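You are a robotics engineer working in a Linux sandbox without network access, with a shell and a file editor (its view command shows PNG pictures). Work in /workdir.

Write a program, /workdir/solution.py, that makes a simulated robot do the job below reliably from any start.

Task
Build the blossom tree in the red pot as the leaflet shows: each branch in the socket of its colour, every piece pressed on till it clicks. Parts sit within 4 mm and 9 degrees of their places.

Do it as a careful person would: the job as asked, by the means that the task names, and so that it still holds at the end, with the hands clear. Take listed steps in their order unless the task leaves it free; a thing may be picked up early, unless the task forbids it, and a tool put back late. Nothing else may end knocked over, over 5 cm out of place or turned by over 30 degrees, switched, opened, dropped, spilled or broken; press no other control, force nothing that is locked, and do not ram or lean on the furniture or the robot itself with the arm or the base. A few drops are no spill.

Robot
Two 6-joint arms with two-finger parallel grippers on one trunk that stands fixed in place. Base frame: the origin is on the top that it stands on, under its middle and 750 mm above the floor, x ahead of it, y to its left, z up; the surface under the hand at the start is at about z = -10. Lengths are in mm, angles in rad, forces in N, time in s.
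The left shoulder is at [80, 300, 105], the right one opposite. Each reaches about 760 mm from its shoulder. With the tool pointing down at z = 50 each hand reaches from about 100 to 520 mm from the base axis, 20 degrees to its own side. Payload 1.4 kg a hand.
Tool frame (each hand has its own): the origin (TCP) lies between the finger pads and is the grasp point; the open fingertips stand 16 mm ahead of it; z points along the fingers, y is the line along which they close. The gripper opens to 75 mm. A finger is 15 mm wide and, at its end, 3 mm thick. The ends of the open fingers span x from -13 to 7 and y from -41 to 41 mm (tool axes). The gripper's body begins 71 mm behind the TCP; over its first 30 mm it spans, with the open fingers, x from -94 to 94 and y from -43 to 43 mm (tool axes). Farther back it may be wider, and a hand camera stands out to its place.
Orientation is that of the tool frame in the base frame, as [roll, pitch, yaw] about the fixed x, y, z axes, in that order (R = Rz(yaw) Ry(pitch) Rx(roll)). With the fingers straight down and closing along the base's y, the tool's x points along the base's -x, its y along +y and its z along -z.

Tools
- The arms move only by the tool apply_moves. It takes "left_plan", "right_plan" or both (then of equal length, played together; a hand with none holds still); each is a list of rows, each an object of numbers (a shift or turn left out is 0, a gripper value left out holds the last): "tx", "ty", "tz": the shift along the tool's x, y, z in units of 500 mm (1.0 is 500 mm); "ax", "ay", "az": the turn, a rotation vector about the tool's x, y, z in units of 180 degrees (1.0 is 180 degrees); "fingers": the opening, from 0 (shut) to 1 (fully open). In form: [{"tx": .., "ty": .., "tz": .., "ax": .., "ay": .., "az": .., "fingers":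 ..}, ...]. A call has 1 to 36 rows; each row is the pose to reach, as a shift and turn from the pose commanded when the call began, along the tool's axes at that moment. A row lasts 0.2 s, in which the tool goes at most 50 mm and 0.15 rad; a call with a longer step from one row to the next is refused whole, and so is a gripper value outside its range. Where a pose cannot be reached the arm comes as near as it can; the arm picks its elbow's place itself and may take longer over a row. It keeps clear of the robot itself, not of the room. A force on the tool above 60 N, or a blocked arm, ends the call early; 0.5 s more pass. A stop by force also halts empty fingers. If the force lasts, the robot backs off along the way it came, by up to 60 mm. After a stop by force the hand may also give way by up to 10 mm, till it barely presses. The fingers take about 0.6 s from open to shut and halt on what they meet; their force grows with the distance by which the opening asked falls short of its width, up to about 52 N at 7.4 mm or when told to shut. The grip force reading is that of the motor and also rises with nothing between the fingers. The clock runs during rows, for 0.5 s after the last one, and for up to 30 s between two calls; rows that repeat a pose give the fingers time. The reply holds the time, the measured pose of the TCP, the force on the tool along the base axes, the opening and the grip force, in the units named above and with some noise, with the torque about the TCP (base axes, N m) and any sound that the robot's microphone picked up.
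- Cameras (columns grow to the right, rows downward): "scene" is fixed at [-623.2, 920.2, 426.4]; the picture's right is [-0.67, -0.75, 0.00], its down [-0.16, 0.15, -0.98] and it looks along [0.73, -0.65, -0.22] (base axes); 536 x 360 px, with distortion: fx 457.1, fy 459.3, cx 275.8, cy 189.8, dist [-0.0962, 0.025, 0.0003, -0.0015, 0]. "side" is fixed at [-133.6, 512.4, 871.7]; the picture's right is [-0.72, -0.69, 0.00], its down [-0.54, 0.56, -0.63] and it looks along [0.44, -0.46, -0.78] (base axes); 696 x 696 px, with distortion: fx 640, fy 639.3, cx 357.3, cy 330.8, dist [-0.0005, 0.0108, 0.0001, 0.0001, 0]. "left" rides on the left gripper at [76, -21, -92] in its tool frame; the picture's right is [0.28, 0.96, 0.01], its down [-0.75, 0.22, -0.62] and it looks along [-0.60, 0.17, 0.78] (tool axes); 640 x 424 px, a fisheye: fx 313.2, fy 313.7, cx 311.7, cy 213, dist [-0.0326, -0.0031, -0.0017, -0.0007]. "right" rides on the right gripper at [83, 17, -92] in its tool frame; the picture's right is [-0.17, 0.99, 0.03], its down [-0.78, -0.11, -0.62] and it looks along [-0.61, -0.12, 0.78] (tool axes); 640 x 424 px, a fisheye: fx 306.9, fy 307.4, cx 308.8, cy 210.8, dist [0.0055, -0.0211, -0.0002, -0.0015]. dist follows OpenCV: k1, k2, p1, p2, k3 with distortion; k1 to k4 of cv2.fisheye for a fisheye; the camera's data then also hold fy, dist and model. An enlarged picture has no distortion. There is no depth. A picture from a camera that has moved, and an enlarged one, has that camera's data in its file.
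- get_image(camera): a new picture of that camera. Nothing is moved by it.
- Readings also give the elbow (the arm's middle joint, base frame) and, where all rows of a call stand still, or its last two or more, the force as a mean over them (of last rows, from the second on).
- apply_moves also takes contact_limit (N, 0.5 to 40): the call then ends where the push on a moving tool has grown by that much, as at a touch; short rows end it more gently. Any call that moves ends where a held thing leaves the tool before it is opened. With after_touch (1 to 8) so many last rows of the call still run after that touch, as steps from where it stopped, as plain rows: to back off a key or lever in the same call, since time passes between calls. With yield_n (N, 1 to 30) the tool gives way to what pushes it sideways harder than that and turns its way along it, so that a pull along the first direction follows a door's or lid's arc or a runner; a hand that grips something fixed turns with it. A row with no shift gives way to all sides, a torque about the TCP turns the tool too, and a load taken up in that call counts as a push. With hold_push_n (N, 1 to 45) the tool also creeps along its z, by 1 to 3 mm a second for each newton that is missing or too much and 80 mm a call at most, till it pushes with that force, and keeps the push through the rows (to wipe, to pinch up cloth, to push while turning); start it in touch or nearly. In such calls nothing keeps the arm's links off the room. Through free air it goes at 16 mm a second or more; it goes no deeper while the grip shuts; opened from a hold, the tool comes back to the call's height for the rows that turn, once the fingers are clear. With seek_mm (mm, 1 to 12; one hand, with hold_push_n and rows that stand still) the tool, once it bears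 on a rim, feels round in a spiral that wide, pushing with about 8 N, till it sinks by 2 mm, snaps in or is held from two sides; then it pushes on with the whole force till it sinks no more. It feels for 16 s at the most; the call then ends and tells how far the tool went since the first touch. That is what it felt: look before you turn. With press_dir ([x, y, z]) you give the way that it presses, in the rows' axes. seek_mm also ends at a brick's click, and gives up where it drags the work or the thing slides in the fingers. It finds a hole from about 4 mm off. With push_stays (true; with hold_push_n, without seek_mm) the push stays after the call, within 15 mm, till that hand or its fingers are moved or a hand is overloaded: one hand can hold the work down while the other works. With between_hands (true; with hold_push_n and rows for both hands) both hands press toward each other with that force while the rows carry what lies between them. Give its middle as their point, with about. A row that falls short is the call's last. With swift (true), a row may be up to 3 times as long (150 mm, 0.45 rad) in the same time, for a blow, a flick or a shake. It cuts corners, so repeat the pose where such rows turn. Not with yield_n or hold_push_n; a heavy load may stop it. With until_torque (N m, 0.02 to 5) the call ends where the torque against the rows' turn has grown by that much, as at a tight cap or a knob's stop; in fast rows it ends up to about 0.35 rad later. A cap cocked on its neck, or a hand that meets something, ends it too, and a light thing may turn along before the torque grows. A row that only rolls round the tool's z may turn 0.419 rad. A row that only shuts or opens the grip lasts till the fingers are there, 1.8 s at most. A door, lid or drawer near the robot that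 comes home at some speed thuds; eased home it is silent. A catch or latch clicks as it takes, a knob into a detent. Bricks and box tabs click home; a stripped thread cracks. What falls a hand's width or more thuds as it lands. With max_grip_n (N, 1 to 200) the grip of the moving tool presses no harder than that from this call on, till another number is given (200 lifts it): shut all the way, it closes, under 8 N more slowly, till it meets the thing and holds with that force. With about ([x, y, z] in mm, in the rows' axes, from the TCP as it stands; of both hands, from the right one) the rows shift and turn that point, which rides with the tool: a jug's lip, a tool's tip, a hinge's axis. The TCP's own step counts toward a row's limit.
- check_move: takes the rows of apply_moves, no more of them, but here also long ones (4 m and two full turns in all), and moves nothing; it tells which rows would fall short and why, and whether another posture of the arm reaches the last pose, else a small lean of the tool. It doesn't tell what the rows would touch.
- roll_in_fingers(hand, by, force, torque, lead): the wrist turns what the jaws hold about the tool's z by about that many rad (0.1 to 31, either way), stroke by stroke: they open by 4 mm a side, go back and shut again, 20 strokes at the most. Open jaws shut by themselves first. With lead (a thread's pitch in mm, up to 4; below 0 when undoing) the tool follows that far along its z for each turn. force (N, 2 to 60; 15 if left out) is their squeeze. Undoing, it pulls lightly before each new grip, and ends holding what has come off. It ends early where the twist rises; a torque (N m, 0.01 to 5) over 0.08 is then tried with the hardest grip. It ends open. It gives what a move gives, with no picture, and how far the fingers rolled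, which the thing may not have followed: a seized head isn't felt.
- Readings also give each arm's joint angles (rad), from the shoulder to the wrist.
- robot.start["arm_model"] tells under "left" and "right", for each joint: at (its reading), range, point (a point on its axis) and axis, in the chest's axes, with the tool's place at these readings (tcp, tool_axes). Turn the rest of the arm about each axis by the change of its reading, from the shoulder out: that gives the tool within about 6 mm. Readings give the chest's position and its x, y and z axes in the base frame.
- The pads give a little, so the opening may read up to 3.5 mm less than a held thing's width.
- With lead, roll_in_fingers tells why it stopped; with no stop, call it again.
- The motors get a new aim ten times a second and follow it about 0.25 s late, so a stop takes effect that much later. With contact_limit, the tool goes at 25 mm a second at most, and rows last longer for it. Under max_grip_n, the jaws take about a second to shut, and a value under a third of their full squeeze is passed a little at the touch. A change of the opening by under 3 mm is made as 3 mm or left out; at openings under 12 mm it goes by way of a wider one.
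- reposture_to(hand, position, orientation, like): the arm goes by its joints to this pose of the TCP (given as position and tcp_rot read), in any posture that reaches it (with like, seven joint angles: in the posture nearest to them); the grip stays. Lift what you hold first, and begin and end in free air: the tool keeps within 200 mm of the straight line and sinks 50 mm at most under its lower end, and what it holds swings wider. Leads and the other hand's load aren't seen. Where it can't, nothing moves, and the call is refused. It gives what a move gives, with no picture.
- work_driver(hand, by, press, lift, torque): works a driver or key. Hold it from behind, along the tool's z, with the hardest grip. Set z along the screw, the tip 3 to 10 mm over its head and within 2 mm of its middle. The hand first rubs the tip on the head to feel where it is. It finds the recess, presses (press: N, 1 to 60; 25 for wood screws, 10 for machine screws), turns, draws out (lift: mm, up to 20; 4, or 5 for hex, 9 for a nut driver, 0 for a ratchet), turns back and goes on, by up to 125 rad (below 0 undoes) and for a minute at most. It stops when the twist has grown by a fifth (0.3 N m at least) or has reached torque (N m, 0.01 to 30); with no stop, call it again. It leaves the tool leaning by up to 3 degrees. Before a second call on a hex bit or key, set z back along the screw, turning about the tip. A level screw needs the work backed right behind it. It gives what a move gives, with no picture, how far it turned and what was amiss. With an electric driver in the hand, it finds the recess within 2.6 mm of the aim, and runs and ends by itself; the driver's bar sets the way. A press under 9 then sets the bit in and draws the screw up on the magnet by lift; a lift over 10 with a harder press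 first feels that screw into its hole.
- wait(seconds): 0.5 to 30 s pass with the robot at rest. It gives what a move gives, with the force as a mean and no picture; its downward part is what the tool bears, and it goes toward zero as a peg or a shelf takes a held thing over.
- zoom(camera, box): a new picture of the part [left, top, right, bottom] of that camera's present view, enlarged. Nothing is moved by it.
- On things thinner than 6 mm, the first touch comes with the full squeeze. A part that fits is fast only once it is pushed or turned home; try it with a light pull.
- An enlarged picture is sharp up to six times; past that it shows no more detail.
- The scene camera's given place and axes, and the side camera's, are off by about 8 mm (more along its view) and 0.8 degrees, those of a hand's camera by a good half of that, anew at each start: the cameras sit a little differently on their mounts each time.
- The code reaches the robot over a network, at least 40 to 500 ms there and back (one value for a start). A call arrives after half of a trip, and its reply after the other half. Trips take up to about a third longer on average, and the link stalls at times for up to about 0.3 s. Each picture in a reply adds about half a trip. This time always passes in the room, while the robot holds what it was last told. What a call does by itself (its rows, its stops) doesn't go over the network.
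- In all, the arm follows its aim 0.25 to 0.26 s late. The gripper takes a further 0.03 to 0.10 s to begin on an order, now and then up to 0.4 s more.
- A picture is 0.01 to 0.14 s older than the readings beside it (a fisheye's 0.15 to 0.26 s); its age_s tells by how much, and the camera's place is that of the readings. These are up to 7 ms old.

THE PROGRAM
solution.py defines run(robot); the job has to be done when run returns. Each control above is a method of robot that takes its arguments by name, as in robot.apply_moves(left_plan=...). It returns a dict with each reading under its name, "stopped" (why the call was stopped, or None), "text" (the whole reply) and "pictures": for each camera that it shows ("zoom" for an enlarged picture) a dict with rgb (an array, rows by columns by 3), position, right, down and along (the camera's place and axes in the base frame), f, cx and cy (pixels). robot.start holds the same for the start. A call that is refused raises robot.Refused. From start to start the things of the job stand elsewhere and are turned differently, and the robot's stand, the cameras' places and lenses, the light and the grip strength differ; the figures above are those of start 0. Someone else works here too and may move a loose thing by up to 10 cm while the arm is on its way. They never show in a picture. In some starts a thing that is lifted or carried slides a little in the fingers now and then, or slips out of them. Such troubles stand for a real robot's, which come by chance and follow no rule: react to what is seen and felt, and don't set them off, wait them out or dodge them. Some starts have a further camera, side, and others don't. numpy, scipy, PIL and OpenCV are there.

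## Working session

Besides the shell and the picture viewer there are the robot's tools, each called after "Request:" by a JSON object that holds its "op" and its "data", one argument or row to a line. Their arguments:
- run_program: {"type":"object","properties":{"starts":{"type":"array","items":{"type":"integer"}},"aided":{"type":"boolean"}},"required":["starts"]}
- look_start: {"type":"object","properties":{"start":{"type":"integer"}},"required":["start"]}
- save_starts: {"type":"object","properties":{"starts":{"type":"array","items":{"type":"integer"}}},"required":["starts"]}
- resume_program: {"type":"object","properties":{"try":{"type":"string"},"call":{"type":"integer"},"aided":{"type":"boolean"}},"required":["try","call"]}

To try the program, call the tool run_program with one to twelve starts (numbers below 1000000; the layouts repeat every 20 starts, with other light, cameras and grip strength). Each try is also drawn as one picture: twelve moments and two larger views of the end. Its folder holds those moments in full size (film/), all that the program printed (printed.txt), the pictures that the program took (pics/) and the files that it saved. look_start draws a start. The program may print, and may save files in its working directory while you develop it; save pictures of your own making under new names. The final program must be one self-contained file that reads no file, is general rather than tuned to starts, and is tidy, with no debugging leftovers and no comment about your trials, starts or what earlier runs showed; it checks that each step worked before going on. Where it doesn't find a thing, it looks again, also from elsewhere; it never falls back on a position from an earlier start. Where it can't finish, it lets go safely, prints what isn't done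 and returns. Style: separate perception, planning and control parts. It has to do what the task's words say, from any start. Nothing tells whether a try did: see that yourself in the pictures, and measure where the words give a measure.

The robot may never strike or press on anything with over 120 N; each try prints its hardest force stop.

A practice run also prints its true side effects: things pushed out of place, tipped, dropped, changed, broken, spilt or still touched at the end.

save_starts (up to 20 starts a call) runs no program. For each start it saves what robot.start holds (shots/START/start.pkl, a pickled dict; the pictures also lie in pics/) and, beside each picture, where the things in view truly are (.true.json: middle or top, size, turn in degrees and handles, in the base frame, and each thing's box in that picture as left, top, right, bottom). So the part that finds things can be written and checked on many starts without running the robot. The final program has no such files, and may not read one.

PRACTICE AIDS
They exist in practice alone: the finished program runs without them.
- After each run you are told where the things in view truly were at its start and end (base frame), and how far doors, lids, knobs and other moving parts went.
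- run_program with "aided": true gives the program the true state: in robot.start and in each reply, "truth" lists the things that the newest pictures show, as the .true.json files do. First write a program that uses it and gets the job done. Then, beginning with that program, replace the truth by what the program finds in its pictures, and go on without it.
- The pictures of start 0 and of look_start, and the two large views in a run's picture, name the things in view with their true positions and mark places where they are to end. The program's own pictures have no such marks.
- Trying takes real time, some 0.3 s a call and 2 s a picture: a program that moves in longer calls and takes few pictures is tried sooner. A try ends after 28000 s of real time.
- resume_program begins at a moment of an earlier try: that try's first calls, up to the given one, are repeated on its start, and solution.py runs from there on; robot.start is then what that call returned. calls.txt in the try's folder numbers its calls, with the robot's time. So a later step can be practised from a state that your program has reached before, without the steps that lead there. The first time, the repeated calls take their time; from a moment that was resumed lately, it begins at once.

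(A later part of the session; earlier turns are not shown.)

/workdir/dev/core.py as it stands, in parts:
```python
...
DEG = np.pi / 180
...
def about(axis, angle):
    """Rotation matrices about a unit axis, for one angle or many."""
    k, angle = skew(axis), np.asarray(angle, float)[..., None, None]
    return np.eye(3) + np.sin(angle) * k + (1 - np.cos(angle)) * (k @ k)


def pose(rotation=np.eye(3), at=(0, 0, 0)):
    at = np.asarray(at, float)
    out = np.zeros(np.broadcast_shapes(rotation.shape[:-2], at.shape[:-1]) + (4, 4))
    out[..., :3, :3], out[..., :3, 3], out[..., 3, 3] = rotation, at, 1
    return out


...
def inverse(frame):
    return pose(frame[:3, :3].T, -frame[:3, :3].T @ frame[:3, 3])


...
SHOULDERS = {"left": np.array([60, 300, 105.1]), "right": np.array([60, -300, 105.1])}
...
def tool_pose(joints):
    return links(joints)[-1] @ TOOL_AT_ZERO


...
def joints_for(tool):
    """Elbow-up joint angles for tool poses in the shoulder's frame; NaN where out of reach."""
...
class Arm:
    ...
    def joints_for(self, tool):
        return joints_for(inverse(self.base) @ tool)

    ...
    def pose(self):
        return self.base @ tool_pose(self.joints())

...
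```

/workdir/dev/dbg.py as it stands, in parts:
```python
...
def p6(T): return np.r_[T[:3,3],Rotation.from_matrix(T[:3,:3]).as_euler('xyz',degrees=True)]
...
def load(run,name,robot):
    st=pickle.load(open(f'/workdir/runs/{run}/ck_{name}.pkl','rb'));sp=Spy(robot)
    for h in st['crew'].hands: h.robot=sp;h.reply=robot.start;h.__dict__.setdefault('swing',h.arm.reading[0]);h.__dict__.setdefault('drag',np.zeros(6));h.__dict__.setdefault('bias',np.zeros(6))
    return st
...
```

Request:
{"op": "run_program", "data": {
  "starts": [0],
  "aided": true
}}

```text
start 0: the program ran to its end; ended at 304 s after 134 calls; force stops 0; side effects: none; picture: runs/030_start0/film.png
truly, at the start (base frame, mm): tree trunk middle [414.0, 143.0, 73.0], turned -88.0 degrees; red banded branch middle [276.0, 419.0, 30.0], turned -60.0 degrees; blue banded branch middle [373.0, 289.0, 30.0], turned 67.0 degrees; white banded branch middle [369.0, 429.0, 30.0], turned -136.0 degrees; green banded branch middle [280.0, 294.0, 30.0], turned 140.0 degrees; yellow blossom middle [305.0, -120.0, 11.0], turned -82.0 degrees; yellow blossom middle [405.0, -253.0, 11.0], turned -94.0 degrees; yellow blossom middle [298.0, -240.0, 11.0], turned -99.0 degrees; yellow blossom middle [371.0, -357.0, 11.0], turned -71.0 degrees; green leaf sprig middle [280.0, -304.0, 11.0], turned -97.0 degrees; yellow blossom middle [414.0, -118.0, 11.0], turned -102.0 degrees; yellow blossom middle [305.0, -185.0, 11.0], turned -88.0 degrees; green leaf sprig middle [330.0, -307.0, 11.0], turned -79.0 degrees; yellow blossom middle [342.0, -247.0, 11.0], turned -94.0 degrees; yellow blossom middle [426.0, -294.0, 11.0], turned -78.0 degrees; green leaf sprig middle [352.0, -183.0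, 11.0], turned -91.0 degrees
truly, at the end (base frame, mm): tree trunk middle [414.0, 143.0, 73.0], turned -88.0 degrees; red banded branch middle [276.0, 419.0, 30.0], turned -60.0 degrees; blue banded branch middle [373.0, 289.0, 30.0], turned 67.0 degrees; white banded branch middle [369.0, 429.0, 30.0], turned -136.0 degrees; green banded branch middle [280.0, 294.0, 30.0], turned 140.0 degrees; yellow blossom middle [305.0, -120.0, 11.0], turned -82.0 degrees; yellow blossom middle [405.0, -253.0, 11.0], turned -94.0 degrees; yellow blossom middle [298.0, -240.0, 11.0], turned -99.0 degrees; yellow blossom middle [371.0, -357.0, 11.0], turned -71.0 degrees; green leaf sprig middle [280.0, -304.0, 11.0], turned -97.0 degrees; yellow blossom middle [414.0, -118.0, 11.0], turned -102.0 degrees; yellow blossom middle [305.0, -185.0, 11.0], turned -88.0 degrees; green leaf sprig middle [330.0, -307.0, 11.0], turned -79.0 degrees; yellow blossom middle [342.0, -247.0, 11.0], turned -94.0 degrees; yellow blossom middle [426.0, -294.0, 11.0], turned -78.0 degrees; green leaf sprig middle [352.0, -183.0, 11.0], turned -91.0 degrees
```

```bash
cd /workdir/dev; cat > q.py <<'EOF'
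from dbg import *
o=pickle.load(open(f'../runs/030_start0/fr.pkl','rb'))
print([k for k in o['right','far','stairs'][0][1] if 'left' not in k])
for nm_ in ('far','near'):
  for a,r in o['right',nm_,'stairs'][:6]: print(r['right_position'],r['right_tcp_rot'],r['right_joint angles'],r['right_elbow'])
  print(a.round(3).tolist())
for k,rec in o.items():
    e=np.array([np.array(r[k[0]+'_position'])-SHOULDERS[k[0]]-tool_pose(a)[:3,3] for a,r in rec])@about(Z,rec[0][0][0])
    if k[2]!='stairs': print(k,e.mean(0),e.std(0))
EOF
python3 q.py
```

```text
['stopped', 'text', 'time', 'right_position', 'right_tcp_rot', 'right_contact_force', 'right_torque', 'right_opening', 'right_gripper_force', 'right_joint angles', 'right_elbow', "right joints allow a turn about the tool's z of", 'chest position', 'chest axes', 'truth']
[284.6, 133.8, 200.1] [3.133, 0.578, -2.063] [1.091, 0.564, 0.0, 0.85, 1.15, 1.569, 0.012] [133.9, -156.8, 328.0]
[284.5, 133.7, 200.2] [3.133, 0.578, -2.063] [1.093, 0.564, 0.0, 0.85, 1.15, 1.569, 0.012] [133.9, -156.8, 328.0]
[284.5, 133.7, 200.2] [3.133, 0.578, -2.063] [1.093, 0.564, 0.0, 0.85, 1.15, 1.569, 0.012] [133.9, -156.8, 328.0]
[284.5, 133.7, 200.2] [3.133, 0.578, -2.063] [1.093, 0.564, 0.0, 0.85, 1.15, 1.569, 0.012] [133.9, -156.8, 328.0]
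[284.5, 133.7, 200.2] [3.133, 0.578, -2.063] [1.093, 0.564, 0.0, 0.85, 1.15, 1.569, 0.012] [133.9, -156.8, 328.0]
[284.5, 133.7, 200.2] [3.133, 0.578, -2.063] [1.093, 0.564, 0.0, 0.85, 1.15, 1.569, 0.012] [133.9, -156.8, 328.0]
[1.093, 0.562, -0.701, 1.142, 0.01, 0.01]
[261.5, -126.2, 130.5] [3.126, 0.285, -1.95] [0.696, -0.099, 0.0, 1.883, 1.114, 1.422, -0.482] [55.0, -304.0, 368.0]
[261.5, -126.2, 130.5] [3.126, 0.285, -1.95] [0.696, -0.099, 0.0, 1.883, 1.114, 1.422, -0.482] [55.0, -304.0, 368.0]
[261.5, -126.2, 130.5] [3.126, 0.285, -1.95] [0.696, -0.099, 0.0, 1.883, 1.114, 1.422, -0.482] [55.0, -304.0, 368.0]
[261.5, -126.2, 130.5] [3.126, 0.285, -1.95] [0.696, -0.099, 0.0, 1.883, 1.114, 1.422, -0.482] [55.0, -304.0, 368.0]
[261.5, -126.2, 130.5] [3.126, 0.285, -1.95] [0.696, -0.099, 0.0, 1.883, 1.114, 1.422, -0.482] [55.0, -304.0, 368.0]
[261.5, -126.2, 130.5] [3.126, 0.285, -1.95] [0.696, -0.099, 0.0, 1.883, 1.114, 1.422, -0.482] [55.0, -304.0, 368.0]
[0.696, -0.094, 0.312, 1.12, 0.156, -0.483]
('left', 'far', 'd1') [ 0.08 -0.12 -1.58] [0.22 0.64 0.59]
('left', 'far', 'd2') [-0.15  0.12 -1.06] [0.65 0.51 0.97]
('left', 'near', 'd1') [-0.74  0.6  -0.24] [0.29 0.24 0.39]
('left', 'near', 'd2') [-0.63  0.32 -0.17] [0.33 0.19 0.31]
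('right', 'far', 'd1') [ 0.18 -0.58 -0.48] [0.35 0.4  0.82]
('right', 'far', 'd2') [ 0.29 -0.27 -1.07] [0.32 0.37 1.03]
('right', 'near', 'd1') [ 0.05  0.13 -0.  ] [0.3  0.47 0.37]
('right', 'near', 'd2') [ 0.45  0.23 -0.16] [0.41 0.23 0.44]
```

```bash
cd /workdir/dev; cat > q.py <<'EOF'
from dbg import *
o=pickle.load(open(f'../runs/030_start0/fr.pkl','rb'))
def J(r,s):
    j=np.array(r[s+'_joint angles']);return np.array([j[0],j[1],j[3]-np.pi/2,j[4],np.pi/2-j[5],j[6]])
def M(r,s): return pose(Rotation.from_euler('xyz',r[s+'_tcp_rot']).as_matrix(),np.array(r[s+'_position'])-SHOULDERS[s])
for s,nm_ in (('right','far'),):
    rec=o[s,nm_,'stairs'];q=rec[8][0]
    for a,r in rec[5:]: print(round((a-q)[0]/DEG,1),(J(r,s)-q)/DEG,(joints_for(M(r,s))-q)/DEG,p6(inverse(tool_pose(J(r,s)))@M(r,s)))
for k,rec in o.items():
    s=k[0];e=np.array([(J(r,s)-a)/DEG for a,r in rec]);d=np.array([p6(inverse(tool_pose(J(r,s)))@M(r,s)) for a,r in rec])
    if k[2]=='stairs': print(k,'fric',(e[11]-e[17])/2,'bias',(e[11]+e[17])/2,'\n    fk',d.mean(0),d.std(0))
    else: print('   ',k[2],e.mean(0),e.std(0))
EOF
python3 q.py| sed 's/0\././g; s/  */ /g'
```

```text
.6 [ .62 .71 -.51 1.09 .1 .69] [ .55 .73 -.49 1.01 .08 .63] [-.12 -.76 .31 .06 -.03 . ]
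.4 [ .51 .77 -.34 .8 -.01 .69] [ .46 .64 -.02 .64 .07 .65] [ .53 -.21 .27 -.05 .03 . ]
.2 [ .28 .77 -.4 .8 -.01 .52] [ .32 .81 -.5 .89 .03 .54] [ .01 .5 -.07 -.06 .03 -.02]
.0 [ .11 .6 -.23 .51 -.01 .29] [ .15 .47 .01 .26 -.05 .38] [-.25 .28 .09 .02 -.14 .07]
-.2 [-.12 .2 -.23 -.12 -.01 . ] [-.07 .24 -.25 -.04 .05 -.03] [ .32 .58 .16 -.09 .09 -.08]
-.4 [-.41 .2 -.8 -. -.13 -.11] [-.33 .22 -.75 -.1 -.13 -.11] [-.08 .63 .46 -.04 -.02 -.05]
-.6 [-.52 .02 -.92 -.29 -.53 -.29] [-.45 -.03 -.84 -.34 -.51 -.3 ] [-. .65 -.08 -.06 -.03 -.07]
-.4 [-.41 .02 -.8 -.29 -.41 -.4 ] [-.41 -.08 -.7 -.37 -.44 -.4 ] [-.17 -.06 -.4 .02 -.08 . ]
-.2 [-.18 -.09 -.34 -.23 -.41 -.29] [-.23 -.12 -.2 -.31 -.43 -.26] [ .3 -.45 .33 .04 .03 .07]
.0 [-.12 -.09 .29 -.29 -.18 . ] [-.14 -.2 .39 -.42 -.17 -.05] [-.38 -.2 -.38 . -.14 -.03]
.2 [-.01 .31 -.34 .57 -.01 .11] [ .03 .49 -.63 .77 .02 . ] [-.05 .31 .21 -.05 .09 -.14]
.4 [.28 .71 .06 .51 .27 .4 ] [.27 .63 .14 .43 .17 .49] [-.19 -.33 -.28 .11 -.08 .1 ]
.6 [.51 .71 .29 .57 .27 .52] [.55 .65 .45 .51 .29 .49] [ .34 .38 .1 -.04 .03 -.06]
('left', 'far', 'stairs') fric [ 1. .4 -.26 .28 1.12 1.14] bias [123.99 -. -.17 .08 .1 -.03] 
 fk [ 631.48 -405.7 -423.33 41.87 -46.02 96.08] [ 3.05 1.24 17.03 2.47 1.23 2.01]
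 d1 [123.88 .06 .24 -.14 .22 -.38] [.39 .21 .44 .34 .36 .47]
 d2 [124.4 -.01 .23 -.09 -.03 -.25] [.31 .07 .24 .22 .51 .36]
('left', 'near', 'stairs') fric [1.09 .28 .06 .26 1. 1.2 ] bias [ 81.33 -.01 -.06 .06 -16.66 56.56] 
 fk [ 64.48 -337.14 -17.97 5.89 -1.12 21.62] [.71 6.89 5.41 1.68 .31 .54]
 d1 [ 8.99 -.02 .05 .12 -16.69 56.54] [.41 .1 .11 .1 .29 .47]
 d2 [ 81.11 -.02 .03 .08 -16.48 56.32] [.44 .07 .08 .07 .31 .48]
('right', 'far', 'stairs') fric [ .08 .26 -. .17 .2 .2 ] bias [-.01 .37 -.31 .14 -.13 .11] 
 fk [-.02 -.08 .13 .01 -.02 -.02] [.23 .52 .26 .06 .06 .06]
 d1 [-.09 .18 -.22 .12 .02 .01] [.06 .09 .28 .19 .06 .03]
 d2 [-.04 .22 -.16 .09 -. .02] [.05 .16 .44 .25 .08 .06]
('right', 'near', 'stairs') fric [ .11 .37 .06 .26 .26 -. ] bias [ .13 .13 -.12 .17 -.1 .18] 
 fk [ .22 -.05 .12 .03 -.03 .03] [.3 .19 .16 .06 .04 .07]
 d1 [ .02 .12 -.14 .11 -.02 .07] [.12 .07 .09 .06 .09 .1 ]
 d2 [ .04 .15 -.06 .01 -.02 .09] [.04 .08 .11 .08 .09 .08]
```

```bash
cd /workdir/dev; cat > q.py <<'EOF'
from dbg import *
o=pickle.load(open(f'../runs/030_start0/fr.pkl','rb'))
for s,nm_ in (('right','near'),('left','near'),('right','far')):
    print(s,nm_)
    for a,r in o[s,nm_,'d1']+o[s,nm_,'d2']:
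        T=tool_pose(a);p=T[:3,3]+SHOULDERS[s];e=Rotation.from_matrix(T[:3,:3]).as_euler('xyz');print(p,np.array(r[s+'_position'])-p,np.array(r[s+'_position'])-p.round(),(e*100)%1,((np.array(r[s+'_tcp_rot'])-e+3)%(2*np.pi)-3)*100)
EOF
python3 q.py| sed 's/0\././g; s/  */ /g'
```

```text
right near
[ 267.47 -128.9 135.47] [-.07 .3 .03] [.4 .4 .5] [.11 .86 .36] [ .29 -.06 .54]
[ 268.53 -127.67 136.36] [.37 .17 .64] [-.1 .5 1. ] [.37 .01 .73] [ .03 -.01 -.13]
[ 268.31 -127.29 137.42] [-.21 .19 .08] [ .1 -.1 .5] [.13 .7 .48] [-.13 -.2 .12]
[ 264.1 -125.48 133.31] [ .2 -.82 -.11] [ .3 -1.3 .2] [.24 .31 .81] [-.34 -.01 -.51]
[ 268.96 -127.46 137.12] [-.16 .86 -.02] [-.2 .4 .1] [.56 .38 .56] [-.16 -.18 .14]
[ 266.32 -127.89 135.52] [-.42 .09 -.62] [-.1 .2 -1.1] [.92 .08 .04] [-.24 -.28 -.14]
[ 269.18 -126.61 135.81] [ .02 .81 -.21] [ .2 1.2 -.4] [.81 .01 .22] [-.11 -.01 -.12]
[ 267.11 -128.48 135.4 ] [ .79 .68 -.3 ] [.9 .2 .1] [.08 .56 .9 ] [-.18 -.06 -.4 ]
[ 265.4 -125.38 138.05] [ .6 .48 -.25] [ 1. .1 -.2] [.88 .63 .43] [ .12 -.13 -.03]
[ 267.46 -128.26 135.98] [-.36 .06 -.48] [ .1 -.2 -.5] [.05 .82 .73] [-.15 -.12 .07]
[ 268.09 -123.71 136.3 ] [.31 .31 .8 ] [.4 .6 1.1] [.53 .76 .99] [ .17 -.06 -.09]
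[ 266.25 -125.13 136.41] [-.15 .43 -.51] [ .1 .3 -.1] [.66 .24 .24] [ .04 -.04 -.14]
left near
[269.08 127.32 135.21] [ .32 .98 -.31] [ .4 1.3 -.1] [.09 .68 .38] [ .01 -.18 -.08]
[268.37 127.38 133.23] [-.47 .72 -.23] [-.1 1.1 . ] [.74 .82 .16] [-.14 -.02 -.16]
[267.35 127.14 135.48] [-.35 .76 .12] [. .9 .6] [.4 .46 .17] [-.2 -.26 .13]
[268.35 125.31 136.81] [-.15 .99 -1.01] [ .2 1.3 -1.2] [.83 .96 .93] [-.33 -.46 -.13]
[265.86 125.75 135.03] [.14 .85 .17] [. .6 .2] [.83 .81 .85] [ .17 -.31 .25]
[267.43 127.68 133.5 ] [-.53 1.32 -.2 ] [-.1 1. .3] [.03 .68 .24] [-.23 -.18 -.24]
[269.31 126.23 137.1 ] [-.31 .67 .2 ] [. .9 .3] [.69 .97 .85] [ .01 -.07 -.45]
[267.94 126.96 136.92] [-.24 .94 -.52] [-.3 .9 -.6] [.07 .81 .81] [-.19 -.41 -.41]
[266.84 126.62 133.08] [.16 .08 .22] [ . -.3 .3] [.97 .44 .57] [.13 .06 .03]
[266.51 124.25 137.04] [-.11 .85 -.44] [-.6 1.1 -.4] [.54 .73 .84] [-.04 -.33 -.04]
[266.86 129.35 132.94] [-.66 .65 -.44] [-.8 1. -.5] [.28 .06 .22] [-.38 -.26 -.52]
[267.88 125.35 136.73] [-.48 .75 -.03] [-.6 1.1 -.3] [.67 .33 .24] [.03 .07 .06]
right far
[29.1 132.52 203.81] [ 1. -.52 -.41] [ 1.1 -1. -.6] [.14 .51 .65] [-.14 -.31 -.45]
[287.47 133.02 206.21] [ .53 .28 -.31] [ 1. .3 -.1] [.14 .94 .31] [ .06 -.04 -.11]
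[291.54 131. 206.57] [ .96 -.4 -.87] [ .5 -.4 -1.3] [.86 .05 .81] [-.26 -.05 -.31]
[289.65 133.79 203.99] [.35 .71 .41] [. .5 .4] [.88 .97 .48] [ .12 .13 -.08]
[291.93 132.37 20.89] [ .27 -.37 .31] [.2 . .2] [.07 .15 .83] [ .03 -.35 .07]
[29.31 133.47 207.33] [ .49 -.37 -2.03] [ .8 .1 -1.7] [.71 .68 .25] [-.21 -.48 -.25]
[289.25 132.12 206.26] [ .45 .18 -.86] [ .7 .3 -.6] [.7 .92 .73] [ .2 -.42 .17]
[285.73 133.48 204.9 ] [-.23 .22 -2. ] [-.5 .7 -2.1] [.61 .7 .53] [-.11 -.4 -.13]
[291.78 133.25 205.65] [ .22 -.15 -2.75] [ . .1 -3.1] [.04 .37 .9 ] [-.16 -.47 -.2 ]
[291.56 131.66 206.79] [ .94 .34 -.59] [ .5 . -.8] [.65 .46 .35] [-.15 -.26 -.35]
[287.78 134.75 203.4 ] [-.08 -.05 -.6 ] [-.3 -.3 -.2] [. .83 .98] [ .1 -.13 .22]
[292.34 131.08 201.5 ] [.96 .22 .4 ] [ 1.3 .3 -.1] [.01 .92 .27] [ .09 -.32 -.27]
```

```bash
cd /workdir; ls; wc -l src/*.py dev/*.py; ls runs | tail -20
```

```text
dev
pics
runs
shots
solution.py
src
start0
view
    99 src/00_geometry.py
   147 src/10_robot.py
   193 src/20_kit.py
   573 src/30_perception.py
   169 src/40_planning.py
   174 src/50_control.py
   194 src/60_job.py
   208 src/70_fitting.py
     6 dev/build.py
  1771 dev/core.py
   113 dev/dbg.py
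    11 dev/e1.py
     9 dev/e2.py
    11 dev/e3.py
    18 dev/e4.py
     8 dev/ed.py
   140 dev/edge0.py
    22 dev/explore.py
    26 dev/f1.py
     5 dev/f2.py
    21 dev/f3.py
     8 dev/f4.py
    28 dev/f5.py
    20 dev/f6.py
    18 dev/f7.py
    21 dev/fake.py
    36 dev/fitn.py
    18 dev/g1.py
    19 dev/g2.py
    17 dev/g3.py
     9 dev/g4.py
    17 dev/g5.py
    23 dev/h1.py
    11 dev/h2.py
    20 dev/kin0.py
    15 dev/leaf.py
   131 dev/lib0.py
    17 dev/m.py
    14 dev/mont.py
    59 dev/p1.py
     6 dev/q.py
    10 dev/t1.py
    18 dev/t2.py
    64 dev/t3.py
    40 dev/t4.py
    22 dev/t5.py
     6 dev/t6.py
    16 dev/t7.py
    11 dev/t8.py
    32 dev/t9.py
    12 dev/tr.py
     7 dev/u1.py
    14 dev/u2.py
    10 dev/u3.py
  4687 total
024_start0
025_start20
025_start25
025_start26
025_start27
025_start30
025_start31
025_start32
025_start33
025_start35
025_start36
025_start37
025_start39
026_start31
027_start0
028_start0
029_start0
029_start22
029_start31
030_start0
```

```bash
cd /workdir; cat src/00_geometry.py src/10_robot.py src/20_kit.py
```

```text
"""Builds the blossom tree in the red pot.

Parts of this file: geometry, the robot's and the kit's shapes, perception, planning, control
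and the job itself.  Lengths are in mm, angles in rad and forces in N.
"""
import cv2
import numpy as np
from scipy.interpolate import CubicSpline
from scipy.linalg import block_diag
from scipy.spatial.distance import cdist
from scipy.spatial.transform import Rotation

# ======================================================================================
# Geometry
# ======================================================================================

DEG = np.pi / 180
X, Y, Z = np.eye(3)
norm = np.linalg.norm


def turn(vector):
    return Rotation.from_rotvec(vector).as_matrix()


def turn_vector(matrix):
    return Rotation.from_matrix(matrix[..., :3, :3]).as_rotvec()


def skew(v):
    return np.array([[0, -v[2], v[1]], [v[2], 0, -v[0]], [-v[1], v[0], 0]])


def about(axis, angle):
    """Rotation matrices about a unit axis, for one angle or many."""
    k, angle = skew(axis), np.asarray(angle, float)[..., None, None]
    return np.eye(3) + np.sin(angle) * k + (1 - np.cos(angle)) * (k @ k)


def pose(rotation=np.eye(3), at=(0, 0, 0)):
    at = np.asarray(at, float)
    out = np.zeros(np.broadcast_shapes(rotation.shape[:-2], at.shape[:-1]) + (4, 4))
    out[..., :3, :3], out[..., :3, 3], out[..., 3, 3] = rotation, at, 1
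    return out


def upright(at, yaw=0.0):
    return pose(about(Z, yaw), at)


def small_pose(step):
    return pose(turn(step[3:]), step[:3])


def inverse(frame):
    return pose(frame[:3, :3].T, -frame[:3, :3].T @ frame[:3, 3])


def carry(frame, points):
    """Points given in a frame (or in each of many), in the axes that the frame is given in."""
    if frame.ndim == 2:
        return np.asarray(points) @ frame[:3, :3].T + frame[:3, 3]
    return points @ frame[..., :3, :3].swapaxes(-1, -2) + frame[..., None, :3, 3]


def raised(frame, height):
    return pose(at=np.multiply.outer(height, Z)) @ frame


def adjoint(frame):
    """Takes a small motion (shift, turn) in a frame's own axes to the outer axes."""
    out = np.zeros((6, 6))
    out[:3, :3] = out[3:, 3:] = frame[:3, :3]
    out[:3, 3:] = skew(frame[:3, 3]) @ frame[:3, :3]
    return out


def between(start, end, shares):
    """Poses on the straight way from start to end."""
    shares = np.asarray(shares, float)[:, None]
    spin = turn(shares * turn_vector(end[:3, :3] @ start[:3, :3].T))
    return pose(spin @ start[:3, :3], start[:3, 3] + shares * (end - start)[:3, 3])


def yaw_of(frame):
    return np.arctan2(frame[1, 0], frame[0, 0])


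def lean_of(frame):
    return np.arccos(np.clip(frame[2, 2], -1, 1))


def unit(v):
    return v / norm(v, axis=-1, keepdims=True)


def ring(count, phase=0.0):
    angles = phase + np.arange(count) * 2 * np.pi / count
    return np.c_[np.cos(angles), np.sin(angles), np.zeros(count)]
# ======================================================================================
# The robot's shape
# ======================================================================================

SHOULDERS = {"left": np.array([60, 300, 105.1]), "right": np.array([60, -300, 105.1])}
JOINT_AXES = np.array([Z, Y, Y, Y, Z, X])
JOINT_POINTS = np.array([[0, 0, 0], [20, 0, 0], [20, 0, 264], [265, 0, 324], [339, 0, 324],
                         [339, 0, 324.0]])
TOOL_AT_ZERO = pose(about(Y, np.pi / 2), [505.3, 0, 280])
JOINT_LOW = np.array([-2.58, -1.535, -1.33, -1.535, -1.535, -2.059])
JOINT_HIGH = np.array([2.58, 2.059, 1.483, 1.535, 1.535, 2.059])
JOINT_STIFFNESS = np.array([80, 80, 80, 10, 10, 10]) * 1000.0  # N mm / rad
JOINT_FRICTION = np.array([0.24, 0.3, 0.2, 0.15, 0.15, 0.15]) * DEG  # as a lag behind the aim
SWING_BACKLASH = 0.12 * DEG
LINK_MASSES = [(1, 1.4, [20, 0, 132]), (2, 1.0, [140, 0, 315]), (3, 0.45, [320, 0, 350]),
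               (4, 0.4, [370, 0, 324]), (5, 0.7, [420, 0, 315])]
FULL_OPENING = 75.0


def links(joints):
    """How each link has moved from the zero posture, in the shoulder's frame."""
    out, frame = [], np.eye(4)
    for i, (axis, point) in enumerate(zip(JOINT_AXES, JOINT_POINTS)):
        rotation = about(axis, joints[..., i])
        frame = frame @ pose(rotation, point - rotation @ point)
        out.append(frame)
    return out


def tool_pose(joints):
    return links(joints)[-1] @ TOOL_AT_ZERO


def joint_twists(joints):
    """The motion that a turn of each joint causes, as columns, about the shoulder's origin."""
    return np.array([adjoint(frame) @ np.r_[np.cross(point, axis), axis]
                     for frame, axis, point in zip(links(joints), JOINT_AXES, JOINT_POINTS)]).T


def joint_torques(joints, point, force):
    return joint_twists(joints).T @ np.r_[force, np.cross(point, force)]


def weight_torques(joints):
    """What the arm's own weight puts on each joint, in N m."""
    frames, twists, out = links(joints), joint_twists(joints), np.zeros(6)
    for link, mass, centre in LINK_MASSES:
        force = -9.81e-3 * mass * Z
        load = np.r_[force, np.cross(carry(frames[link], centre), force)]
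        out[:link + 1] += (twists.T @ load)[:link + 1]
    return out


def joints_for(tool):
    """Elbow-up joint angles for tool poses in the shoulder's frame; NaN where out of reach."""
    wrist = tool[..., :3, 3] + tool[..., :3, :3] @ np.array([-44, 0, -166.3])
    swing = np.arctan2(wrist[..., 1], wrist[..., 0])
    m = about(Z, -swing) @ tool[..., :3, :3] @ TOOL_AT_ZERO[:3, :3].T
    pitch = np.arctan2(-m[..., 2, 0], m[..., 0, 0])
    out = np.hypot(wrist[..., 0], wrist[..., 1]) - 74 * np.cos(pitch) - 20
    up = wrist[..., 2] + 74 * np.sin(pitch)
    upper, fore, span = 264, np.hypot(245, 60), np.hypot(out, up)
    with np.errstate(invalid="ignore"):
        rise = np.arctan2(up, out) + np.arccos((upper**2 + span**2 - fore**2) / (2 * upper * span))
    shoulder = np.pi / 2 - rise
    elbow = (np.arctan2(60, 245) - shoulder
             - np.arctan2(up - upper * np.sin(rise), out - upper * np.cos(rise)))
    return np.stack([swing, shoulder, elbow, pitch - shoulder - elbow,
                     np.arcsin(np.clip(m[..., 1, 0], -1, 1)),
                     np.arctan2(-m[..., 1, 2], m[..., 1, 1])], -1)


def joint_room(joints):
    """Distance to the nearest joint limit; negative beyond it or out of reach."""
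    return np.nan_to_num(np.minimum(joints - JOINT_LOW, JOINT_HIGH - joints).min(-1), nan=-1)


def unfolded(joints):
    """Whether wrist and hand keep as far from the shoulder's post as the robot demands."""
    frames = links(np.nan_to_num(joints))
    balls = [(frames[3], [[265, 0, 324], [302, 0, 324], [339, 0, 324]], 143),
             (frames[5], [[395, 0, 324], [450, 0, 324], [505, 0, 324]], 131)]
    out = True
    for frame, points, radius in balls:
        points = carry(frame, np.array(points, float))
        nearest = np.clip(points[..., 2:], -105, 0) * Z
        out = out & (norm(points - nearest, axis=-1).min(-1) > radius)
    return out


def tool_turn(heading, tilt, roll=0.0):
    """Fingers down, then tilted to point towards the heading and rolled about it."""
    return about(Z, heading) @ about(X, roll) @ about(Y, -tilt) @ np.diag([-1.0, 1, -1])


def ball_row(start, end, count):
    """Balls (x, y, z, radius) from one to another."""
    return np.linspace(start, end, count)


LINK_BALLS = [
    ball_row([0, 0, -80, 60], [15, 0, 0, 62], 3),
    ball_row([20, 0, 45, 48], [20, 0, 264, 48], 7),
    np.vstack([[[20, 0, 264, 58], [60, 0, 310, 52]],
               ball_row([100, 0, 324, 42], [265, 0, 324, 44], 6)]),
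    ball_row([300, 0, 350, 44], [339, 0, 380, 46], 2),
    ball_row([339, 0, 324, 44], [390, 0, 324, 38], 3),
]
# Sections of a finger: z, front x, back x, thickness.
FINGER_SECTIONS = np.array([[15.8, 7, -4.2, 2.7], [-11, 7, -26.8, 7.5], [-41, 7, -56, 18],
                            [-72, 7, -94, 26]])
FINGERTIP = np.array([1.4, 0, 15.8])


def finger_solids(opening):
    solids = []
    for side in (1, -1):
        rims = [np.array([[x, side * (opening / 2 + y), z] for x in (front, back)
                          for y in (0, thick)]) for z, front, back, thick in FINGER_SECTIONS]
        solids += [(colour, np.vstack(rims[i:i + 2]))
                   for i, colour in enumerate(("finger", "robot", "robot"))]
    return solids


def finger_section(z):
    return [np.interp(-z, -FINGER_SECTIONS[:, 0], FINGER_SECTIONS[:, i]) for i in (1, 2, 3)]


def in_fingers(points, opening, margin=0.5):
    """Whether points in the tool's frame lie inside a finger."""
    x, y, z = points[..., 0], abs(points[..., 1]) - opening / 2, points[..., 2]
    front, back, thick = finger_section(z)
    return np.max([x - front, back - x, -y, y - thick, z - FINGERTIP[2]], 0) < margin


def hand_balls(opening, camera_at):
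    """Balls that cover the fingers, the gripper's body and the camera, in the tool's frame."""
    rows = []
    for z in (14.5, 11.5, 8, 4, -1, -7, -14, -22, -32, -44, -60):
        front, back, thick = finger_section(z)
        r, count = thick / 2, int((front - back) / (1.3 * thick)) + 1
        for y in (opening / 2 + r, -opening / 2 - r):
            rows.append(ball_row([front - r, y, z, 1.15 * r], [back + r, y, z, 1.15 * r], count))
    rows += [ball_row([x, -32, -86, 20], [x, 32, -86, 20], 4) for x in (-10, -44, -78)]
    lens = np.r_[camera_at + [8, 0, -8], 20]
    rows += [ball_row([5, 0, -105, 12], lens - [12, 0, 5, 7], 5), [lens]]
    return np.vstack(rows)
# ======================================================================================
# The kit's shapes, at nominal size; the true size is one common factor that is measured
# ======================================================================================

# How each material looks: hue and its tolerance (degrees), least and most saturation, least and
# most brightness.
HUES = {
    "bark": (18, 16, 0.25, 0.6, 0, 115), "pin": (72, 16, 0.35, 0.85, 50, 999),
    "red": (358, 17, 0.45, 1, 0, 999), "blue": (222, 22, 0.45, 1, 0, 999),
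    "green": (130, 24, 0.42, 1, 0, 999), "white": (0, 180, 0, 0.14, 110, 999),
    "stem": (95, 28, 0.42, 1, 0, 130), "petal": (49, 12, 0.6, 1, 0, 999),
    "leaf": (112, 26, 0.45, 1, 0, 999), "dark": (25, 40, 0, 0.5, 0, 90),
    "finger": (0, 180, 0, 0.15, 0, 90),
}
MATERIALS = list(HUES) + ["robot", "plain"]  # the last two only hide what lies behind them
PLAIN = MATERIALS.index("plain")


class Shape:
    """Convex solids for the cameras, balls and boxes for the planner, and colour probes.

    A probe (point, material, weight) tells what a search should or should not see at a point.
    """

    def __init__(self, solids, balls=(), boxes=(), probes=()):
        self.materials = np.array([MATERIALS.index(material) for material, _ in solids])
        self.points = np.vstack([points for _, points in solids])
        self.starts = np.cumsum([0] + [len(points) for _, points in solids])
        self.centre = (self.points.min(0) + self.points.max(0)) / 2
        self.size = 2 * norm(self.points - self.centre, axis=1).max()
        self.balls = np.vstack(balls) if len(balls) else np.zeros((0, 4))
        self.boxes, self.probes = list(boxes), list(probes)


def lathe(profile, at=(0, 0, 0)):
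    return np.vstack([1.008 * r * ring(20) + z * Z for r, z in profile]) + at


def block(levels, frame=np.eye(4)):
    return carry(frame, [[i * x, j * y, z] for x, y, z in levels for i in (1, -1) for j in (1, -1)])


def oval(levels, count=72):
    rim = ring(count)
    rim /= (abs(rim) ** 3.94).sum(1, keepdims=True) ** (1 / 3.94)
    return np.vstack([rim * [x, y, 0] + z * Z for x, y, z in levels])


def box(low, high):
    """A box for the planner: its middle's frame and its half sizes."""
    return pose(at=np.add(low, high) / 2), np.subtract(high, low) / 2


def balls_at(centres, radius):
    return np.c_[centres, np.full(len(centres), radius)]


def limb_curve(knots):
    return CubicSpline(np.linspace(0, 1, len(knots)), knots)


def limb(knots, pieces, material="bark"):
    """Solids and balls of a bent limb through knots (x, y, z, radius)."""
    curve, shares = limb_curve(knots), np.linspace(0, 1, pieces + 1)
    along = unit(curve(shares, 1)[:, :3])
    u = unit(np.cross(along, np.cross(along[0], along[-1] + [0.013, 0.017, 0.01])))
    rims = [c[:3] + 1.008 * c[3] * ring(20) @ np.array([a, b, Z])
            for c, a, b in zip(curve(shares), u, np.cross(along, u))]
    return ([(material, np.vstack(rims[i:i + 2])) for i in range(pieces)],
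            curve(np.linspace(0, 1, 2 * pieces)))


PIN_HEIGHT, COLLAR_HEIGHT = 8.8, 4.5


def twig(knots, pieces=6):
    """A limb that ends in a collar with an upright pin."""
    solids, balls = limb(knots, pieces)
    pin = knots[-1, :3] + COLLAR_HEIGHT * Z
    solids += [("pin", lathe([(1.95, 0), (1.95, 6.4), (1.56, 7.8), (0.88, PIN_HEIGHT)], pin)),
               ("bark", lathe([(4.0, -COLLAR_HEIGHT), (4.45, -1.6), (4.45, 0)], pin))]
    probes = [(b[:3], "bark", 0.3) for b in balls[1::2]] + [(pin + 4 * Z, "pin", 1.0)]
    return solids, np.vstack([balls, [*(pin - 2 * Z), 5], [*(pin + 6 * Z), 3]]), probes


BRANCH_LENGTHS = {"red": 100.9, "blue": 95.7, "white": 88.75, "green": 82.9}
BRANCH_PINS = {"tip": (100, 0, 38.6), "left": (48.8, 26.5, 44.7), "right": (49.8, -27.6, 32.7)}
BRANCH_LIMBS = {
    "tip": [(6.25, -0.25, 9.5, 5.07), (16.7, 1.84, 11.0, 5.25), (35.6, 1.55, 12.7, 4.58),
            (58, -3.1, 13.1, 4.32), (84, -0.7, 16.85, 3.78)],
    "left": [(29.1, 2.9, 12.9, 4.04), (42.9, 19.6, 22.9, 3.47)],
    "right": [(29.7, 0.6, 12.3, 3.96), (43.4, -19.25, 11.1, 3.51)],
}
BRANCH_PEG, BRANCH_CUBE_TOP, BRANCH_IN_RACK = 15.0, 14.4, 20.5


def branch_stretch(colour):
    return np.array([BRANCH_LENGTHS[colour] / 100, 1, 1, 1])


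def branch_pin(colour, name):
    return BRANCH_PINS[name] * branch_stretch(colour)[:3]


def branch_knots(colour, name):
    end = branch_pin(colour, name) - COLLAR_HEIGHT * Z
    return np.vstack([BRANCH_LIMBS[name] * branch_stretch(colour), [*end, 3.18]])


def branch_shape(colour):
    """The origin is under the middle of the coloured cube; x runs outwards along the limb."""
    stretch = branch_stretch(colour)
    solids = [(colour, block([(6.74, 6.44, 0), (6.74, 6.44, 12.4), (5.1, 4.45, BRANCH_CUBE_TOP)]))]
    balls = [balls_at(block([(3.4, 3.1, 3.3), (3.4, 3.1, 10.5)]), 4),
             ball_row([0, 0, -4, 4], [0, 0, 4 - BRANCH_PEG, 4], 2)]
    probes = [(3.5 * side + 9 * Z, colour, 1.0) for side in ring(4)]
    probes += [(20 * side + 7 * Z, colour, -0.3) for side in ring(6)]
    for name in BRANCH_LIMBS:
        part = twig(branch_knots(colour, name), 10 if name == "tip" else 6)
        solids, balls, probes = solids + part[0], balls + [part[1]], probes + part[2]
    probes += [(np.array([x, y, 14]) * stretch[:3], "bark", -0.5)
               for x in (14, 72, 84) for y in (-13, 13)]
    return Shape(solids, balls, probes=probes)


TRUNK_STEM = [(1.7, 6.4, 4.8, 10.1), (-1.35, -3.2, 26.7, 10.8), (-1.0, 0, 48.8, 9.5),
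              (1.4, 3.0, 70.8, 8.5), (-2.3, -5.0, 92.7, 5.4)]
CROWN_PINS = {"left": np.array([-7.24, 24.02, 129.56]), "right": np.array([-4.46, -24.5, 117.72])}
CROWN_LIMBS = {"left": [(0.1, -0.16, 89.9, 5.5), (-4.7, 16.3, 108.1, 4.3)],
               "right": [(-0.1, -2.0, 89.1, 5.4), (-3.1, -17.9, 98.2, 4.4)]}
SOCKETS = {"red": upright((-15.24, -26.48, 37.29), -119.75 * DEG),
           "blue": upright((-12.36, 27.96, 46.98), 113.7 * DEG),
           "white": upright((21.92, -20.87, 62.89), -43.5 * DEG),
           "green": upright((23.02, 19.88, 72.61), 40.0 * DEG)}
TRUNK_PEG, TRUNK_IN_STAND = 19.8, 23.6


def trunk_shape():
    """The origin is under the middle of the foot; the axes are those of the pot."""
    solids, stem = limb(TRUNK_STEM, 10)
    solids.append(("bark", lathe([(15, 0), (11.2, 16)], -0.3 * X)))
    balls = [stem, balls_at(9 * ring(8) + 4 * Z, 6),
             ball_row([0, 0, -5, 8], [0, 0, 6 - TRUNK_PEG, 8], 2)]
    probes = [(b[:3], "bark", 0.3) for b in stem[::2]]
    for name, knots in CROWN_LIMBS.items():
        part = twig(np.vstack([knots, [*(CROWN_PINS[name] - COLLAR_HEIGHT * Z), 2.84]]))
        solids, balls, probes = solids + part[0], balls + [part[1]], probes + part[2]
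    for colour, seat in SOCKETS.items():
        x, y, z = seat[:3, 3]
        solids.append((colour, block([(7.5, 6.6, -17.6), (8.1, 7.15, -16.6), (8.1, 7.15, -0.7),
                                      (7.4, 6.5, 0)], seat)))
        stub = limb([(0.2 * x, 0.2 * y, z - 30, 5.5), (0.6 * x, 0.6 * y, z - 27, 5),
                     (x, y, z - 21, 4)], 3, "plain")
        solids += stub[0]
        balls += [stub[1], balls_at(block([(4.1, 3.2, -4.2), (4.1, 3.2, -13.4)], seat), 4.8)]
        probes += [(seat[:3, 3] - 7 * Z + 4 * side, colour, 0.5) for side in ring(4)]
    return Shape(solids, balls, probes=probes)


POT_HEIGHT = 44.4


def pot_shape():
    """The origin is on top of the socket; the front, with the yellow mark, faces along -x."""
    solids = [("red", oval([(62, 83.6, -1.2), (62.9, 84.74, -2.55), (62.3, 84.6, -7.8)])),
              ("plain", oval([(59.8, 82.9, -6.6), (49.25, 66.6, -POT_HEIGHT)])),
              ("dark", block([(10.4, 12.3, -3.8), (10.4, 12.3, -0.4), (10, 11.9, 0)]))]
    probes = [(p, "red", 1.0) for p in oval([(57, 79, 0)], 24)]
    probes += [(p, "red", -0.7) for p in oval([(71, 93, 0)], 24)]
    probes += [(p, "red", -0.4) for p in oval([(38, 58, 0), (20, 30, 0)], 12)]
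    return Shape(solids, boxes=[box((-62, -84, -POT_HEIGHT), (62, 84, 1))], probes=probes)


# Rings of five petals: distance and height of a petal's middle, half its length, its slope, and
# the turn of the ring.
PETAL_RINGS = [(8.63, 14.36, 8.0, 0.5, 0.0), (6.94, 17.1, 8.47, 0.7, 36 * DEG)]
PETALS = {"blossom": ("petal", 6.9), "sprig": ("leaf", 4.0)}  # material and half width
FLOWER_STEM = [(4.44, 0), (4.78, 6.7), (7.1, 11.6)]
FLOWER_HEAD, FLOWER_WIDTH, BOARD_HEIGHT = 18.0, 27.8, 10.0


def flower_shape(kind, pinch=X, ratio=1.0):
    """The origin is under the middle of the stem.  A grip squashes it to a ratio along a line."""
    material, width = PETALS[kind]
    solids = [("stem", lathe(FLOWER_STEM[i:i + 2])) for i in range(len(FLOWER_STEM) - 1)]
    solids.append((material, lathe([(5.2, 12.6), (3.7, 20)])))
    for out, up, length, slope, phase in PETAL_RINGS:
        petal = np.vstack([ring(12) * [length, width, 0] + z * Z for z in (-0.27, 0.27)])
        petal = carry(pose(about(Y, -slope), (out, 0, up)), petal)
        solids += [(material, petal @ about(Z, phase + k * 72 * DEG).T) for k in range(5)]
    squash = np.eye(3) - (1 - ratio) * np.outer(pinch, pinch)
    balls = [[0, 0, 4.5, 5], [0, 0, 14, 8], balls_at(10.5 * ring(10) + FLOWER_HEAD * Z, 5)]
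    return Shape([(material, points @ squash) for material, points in solids], balls)
```

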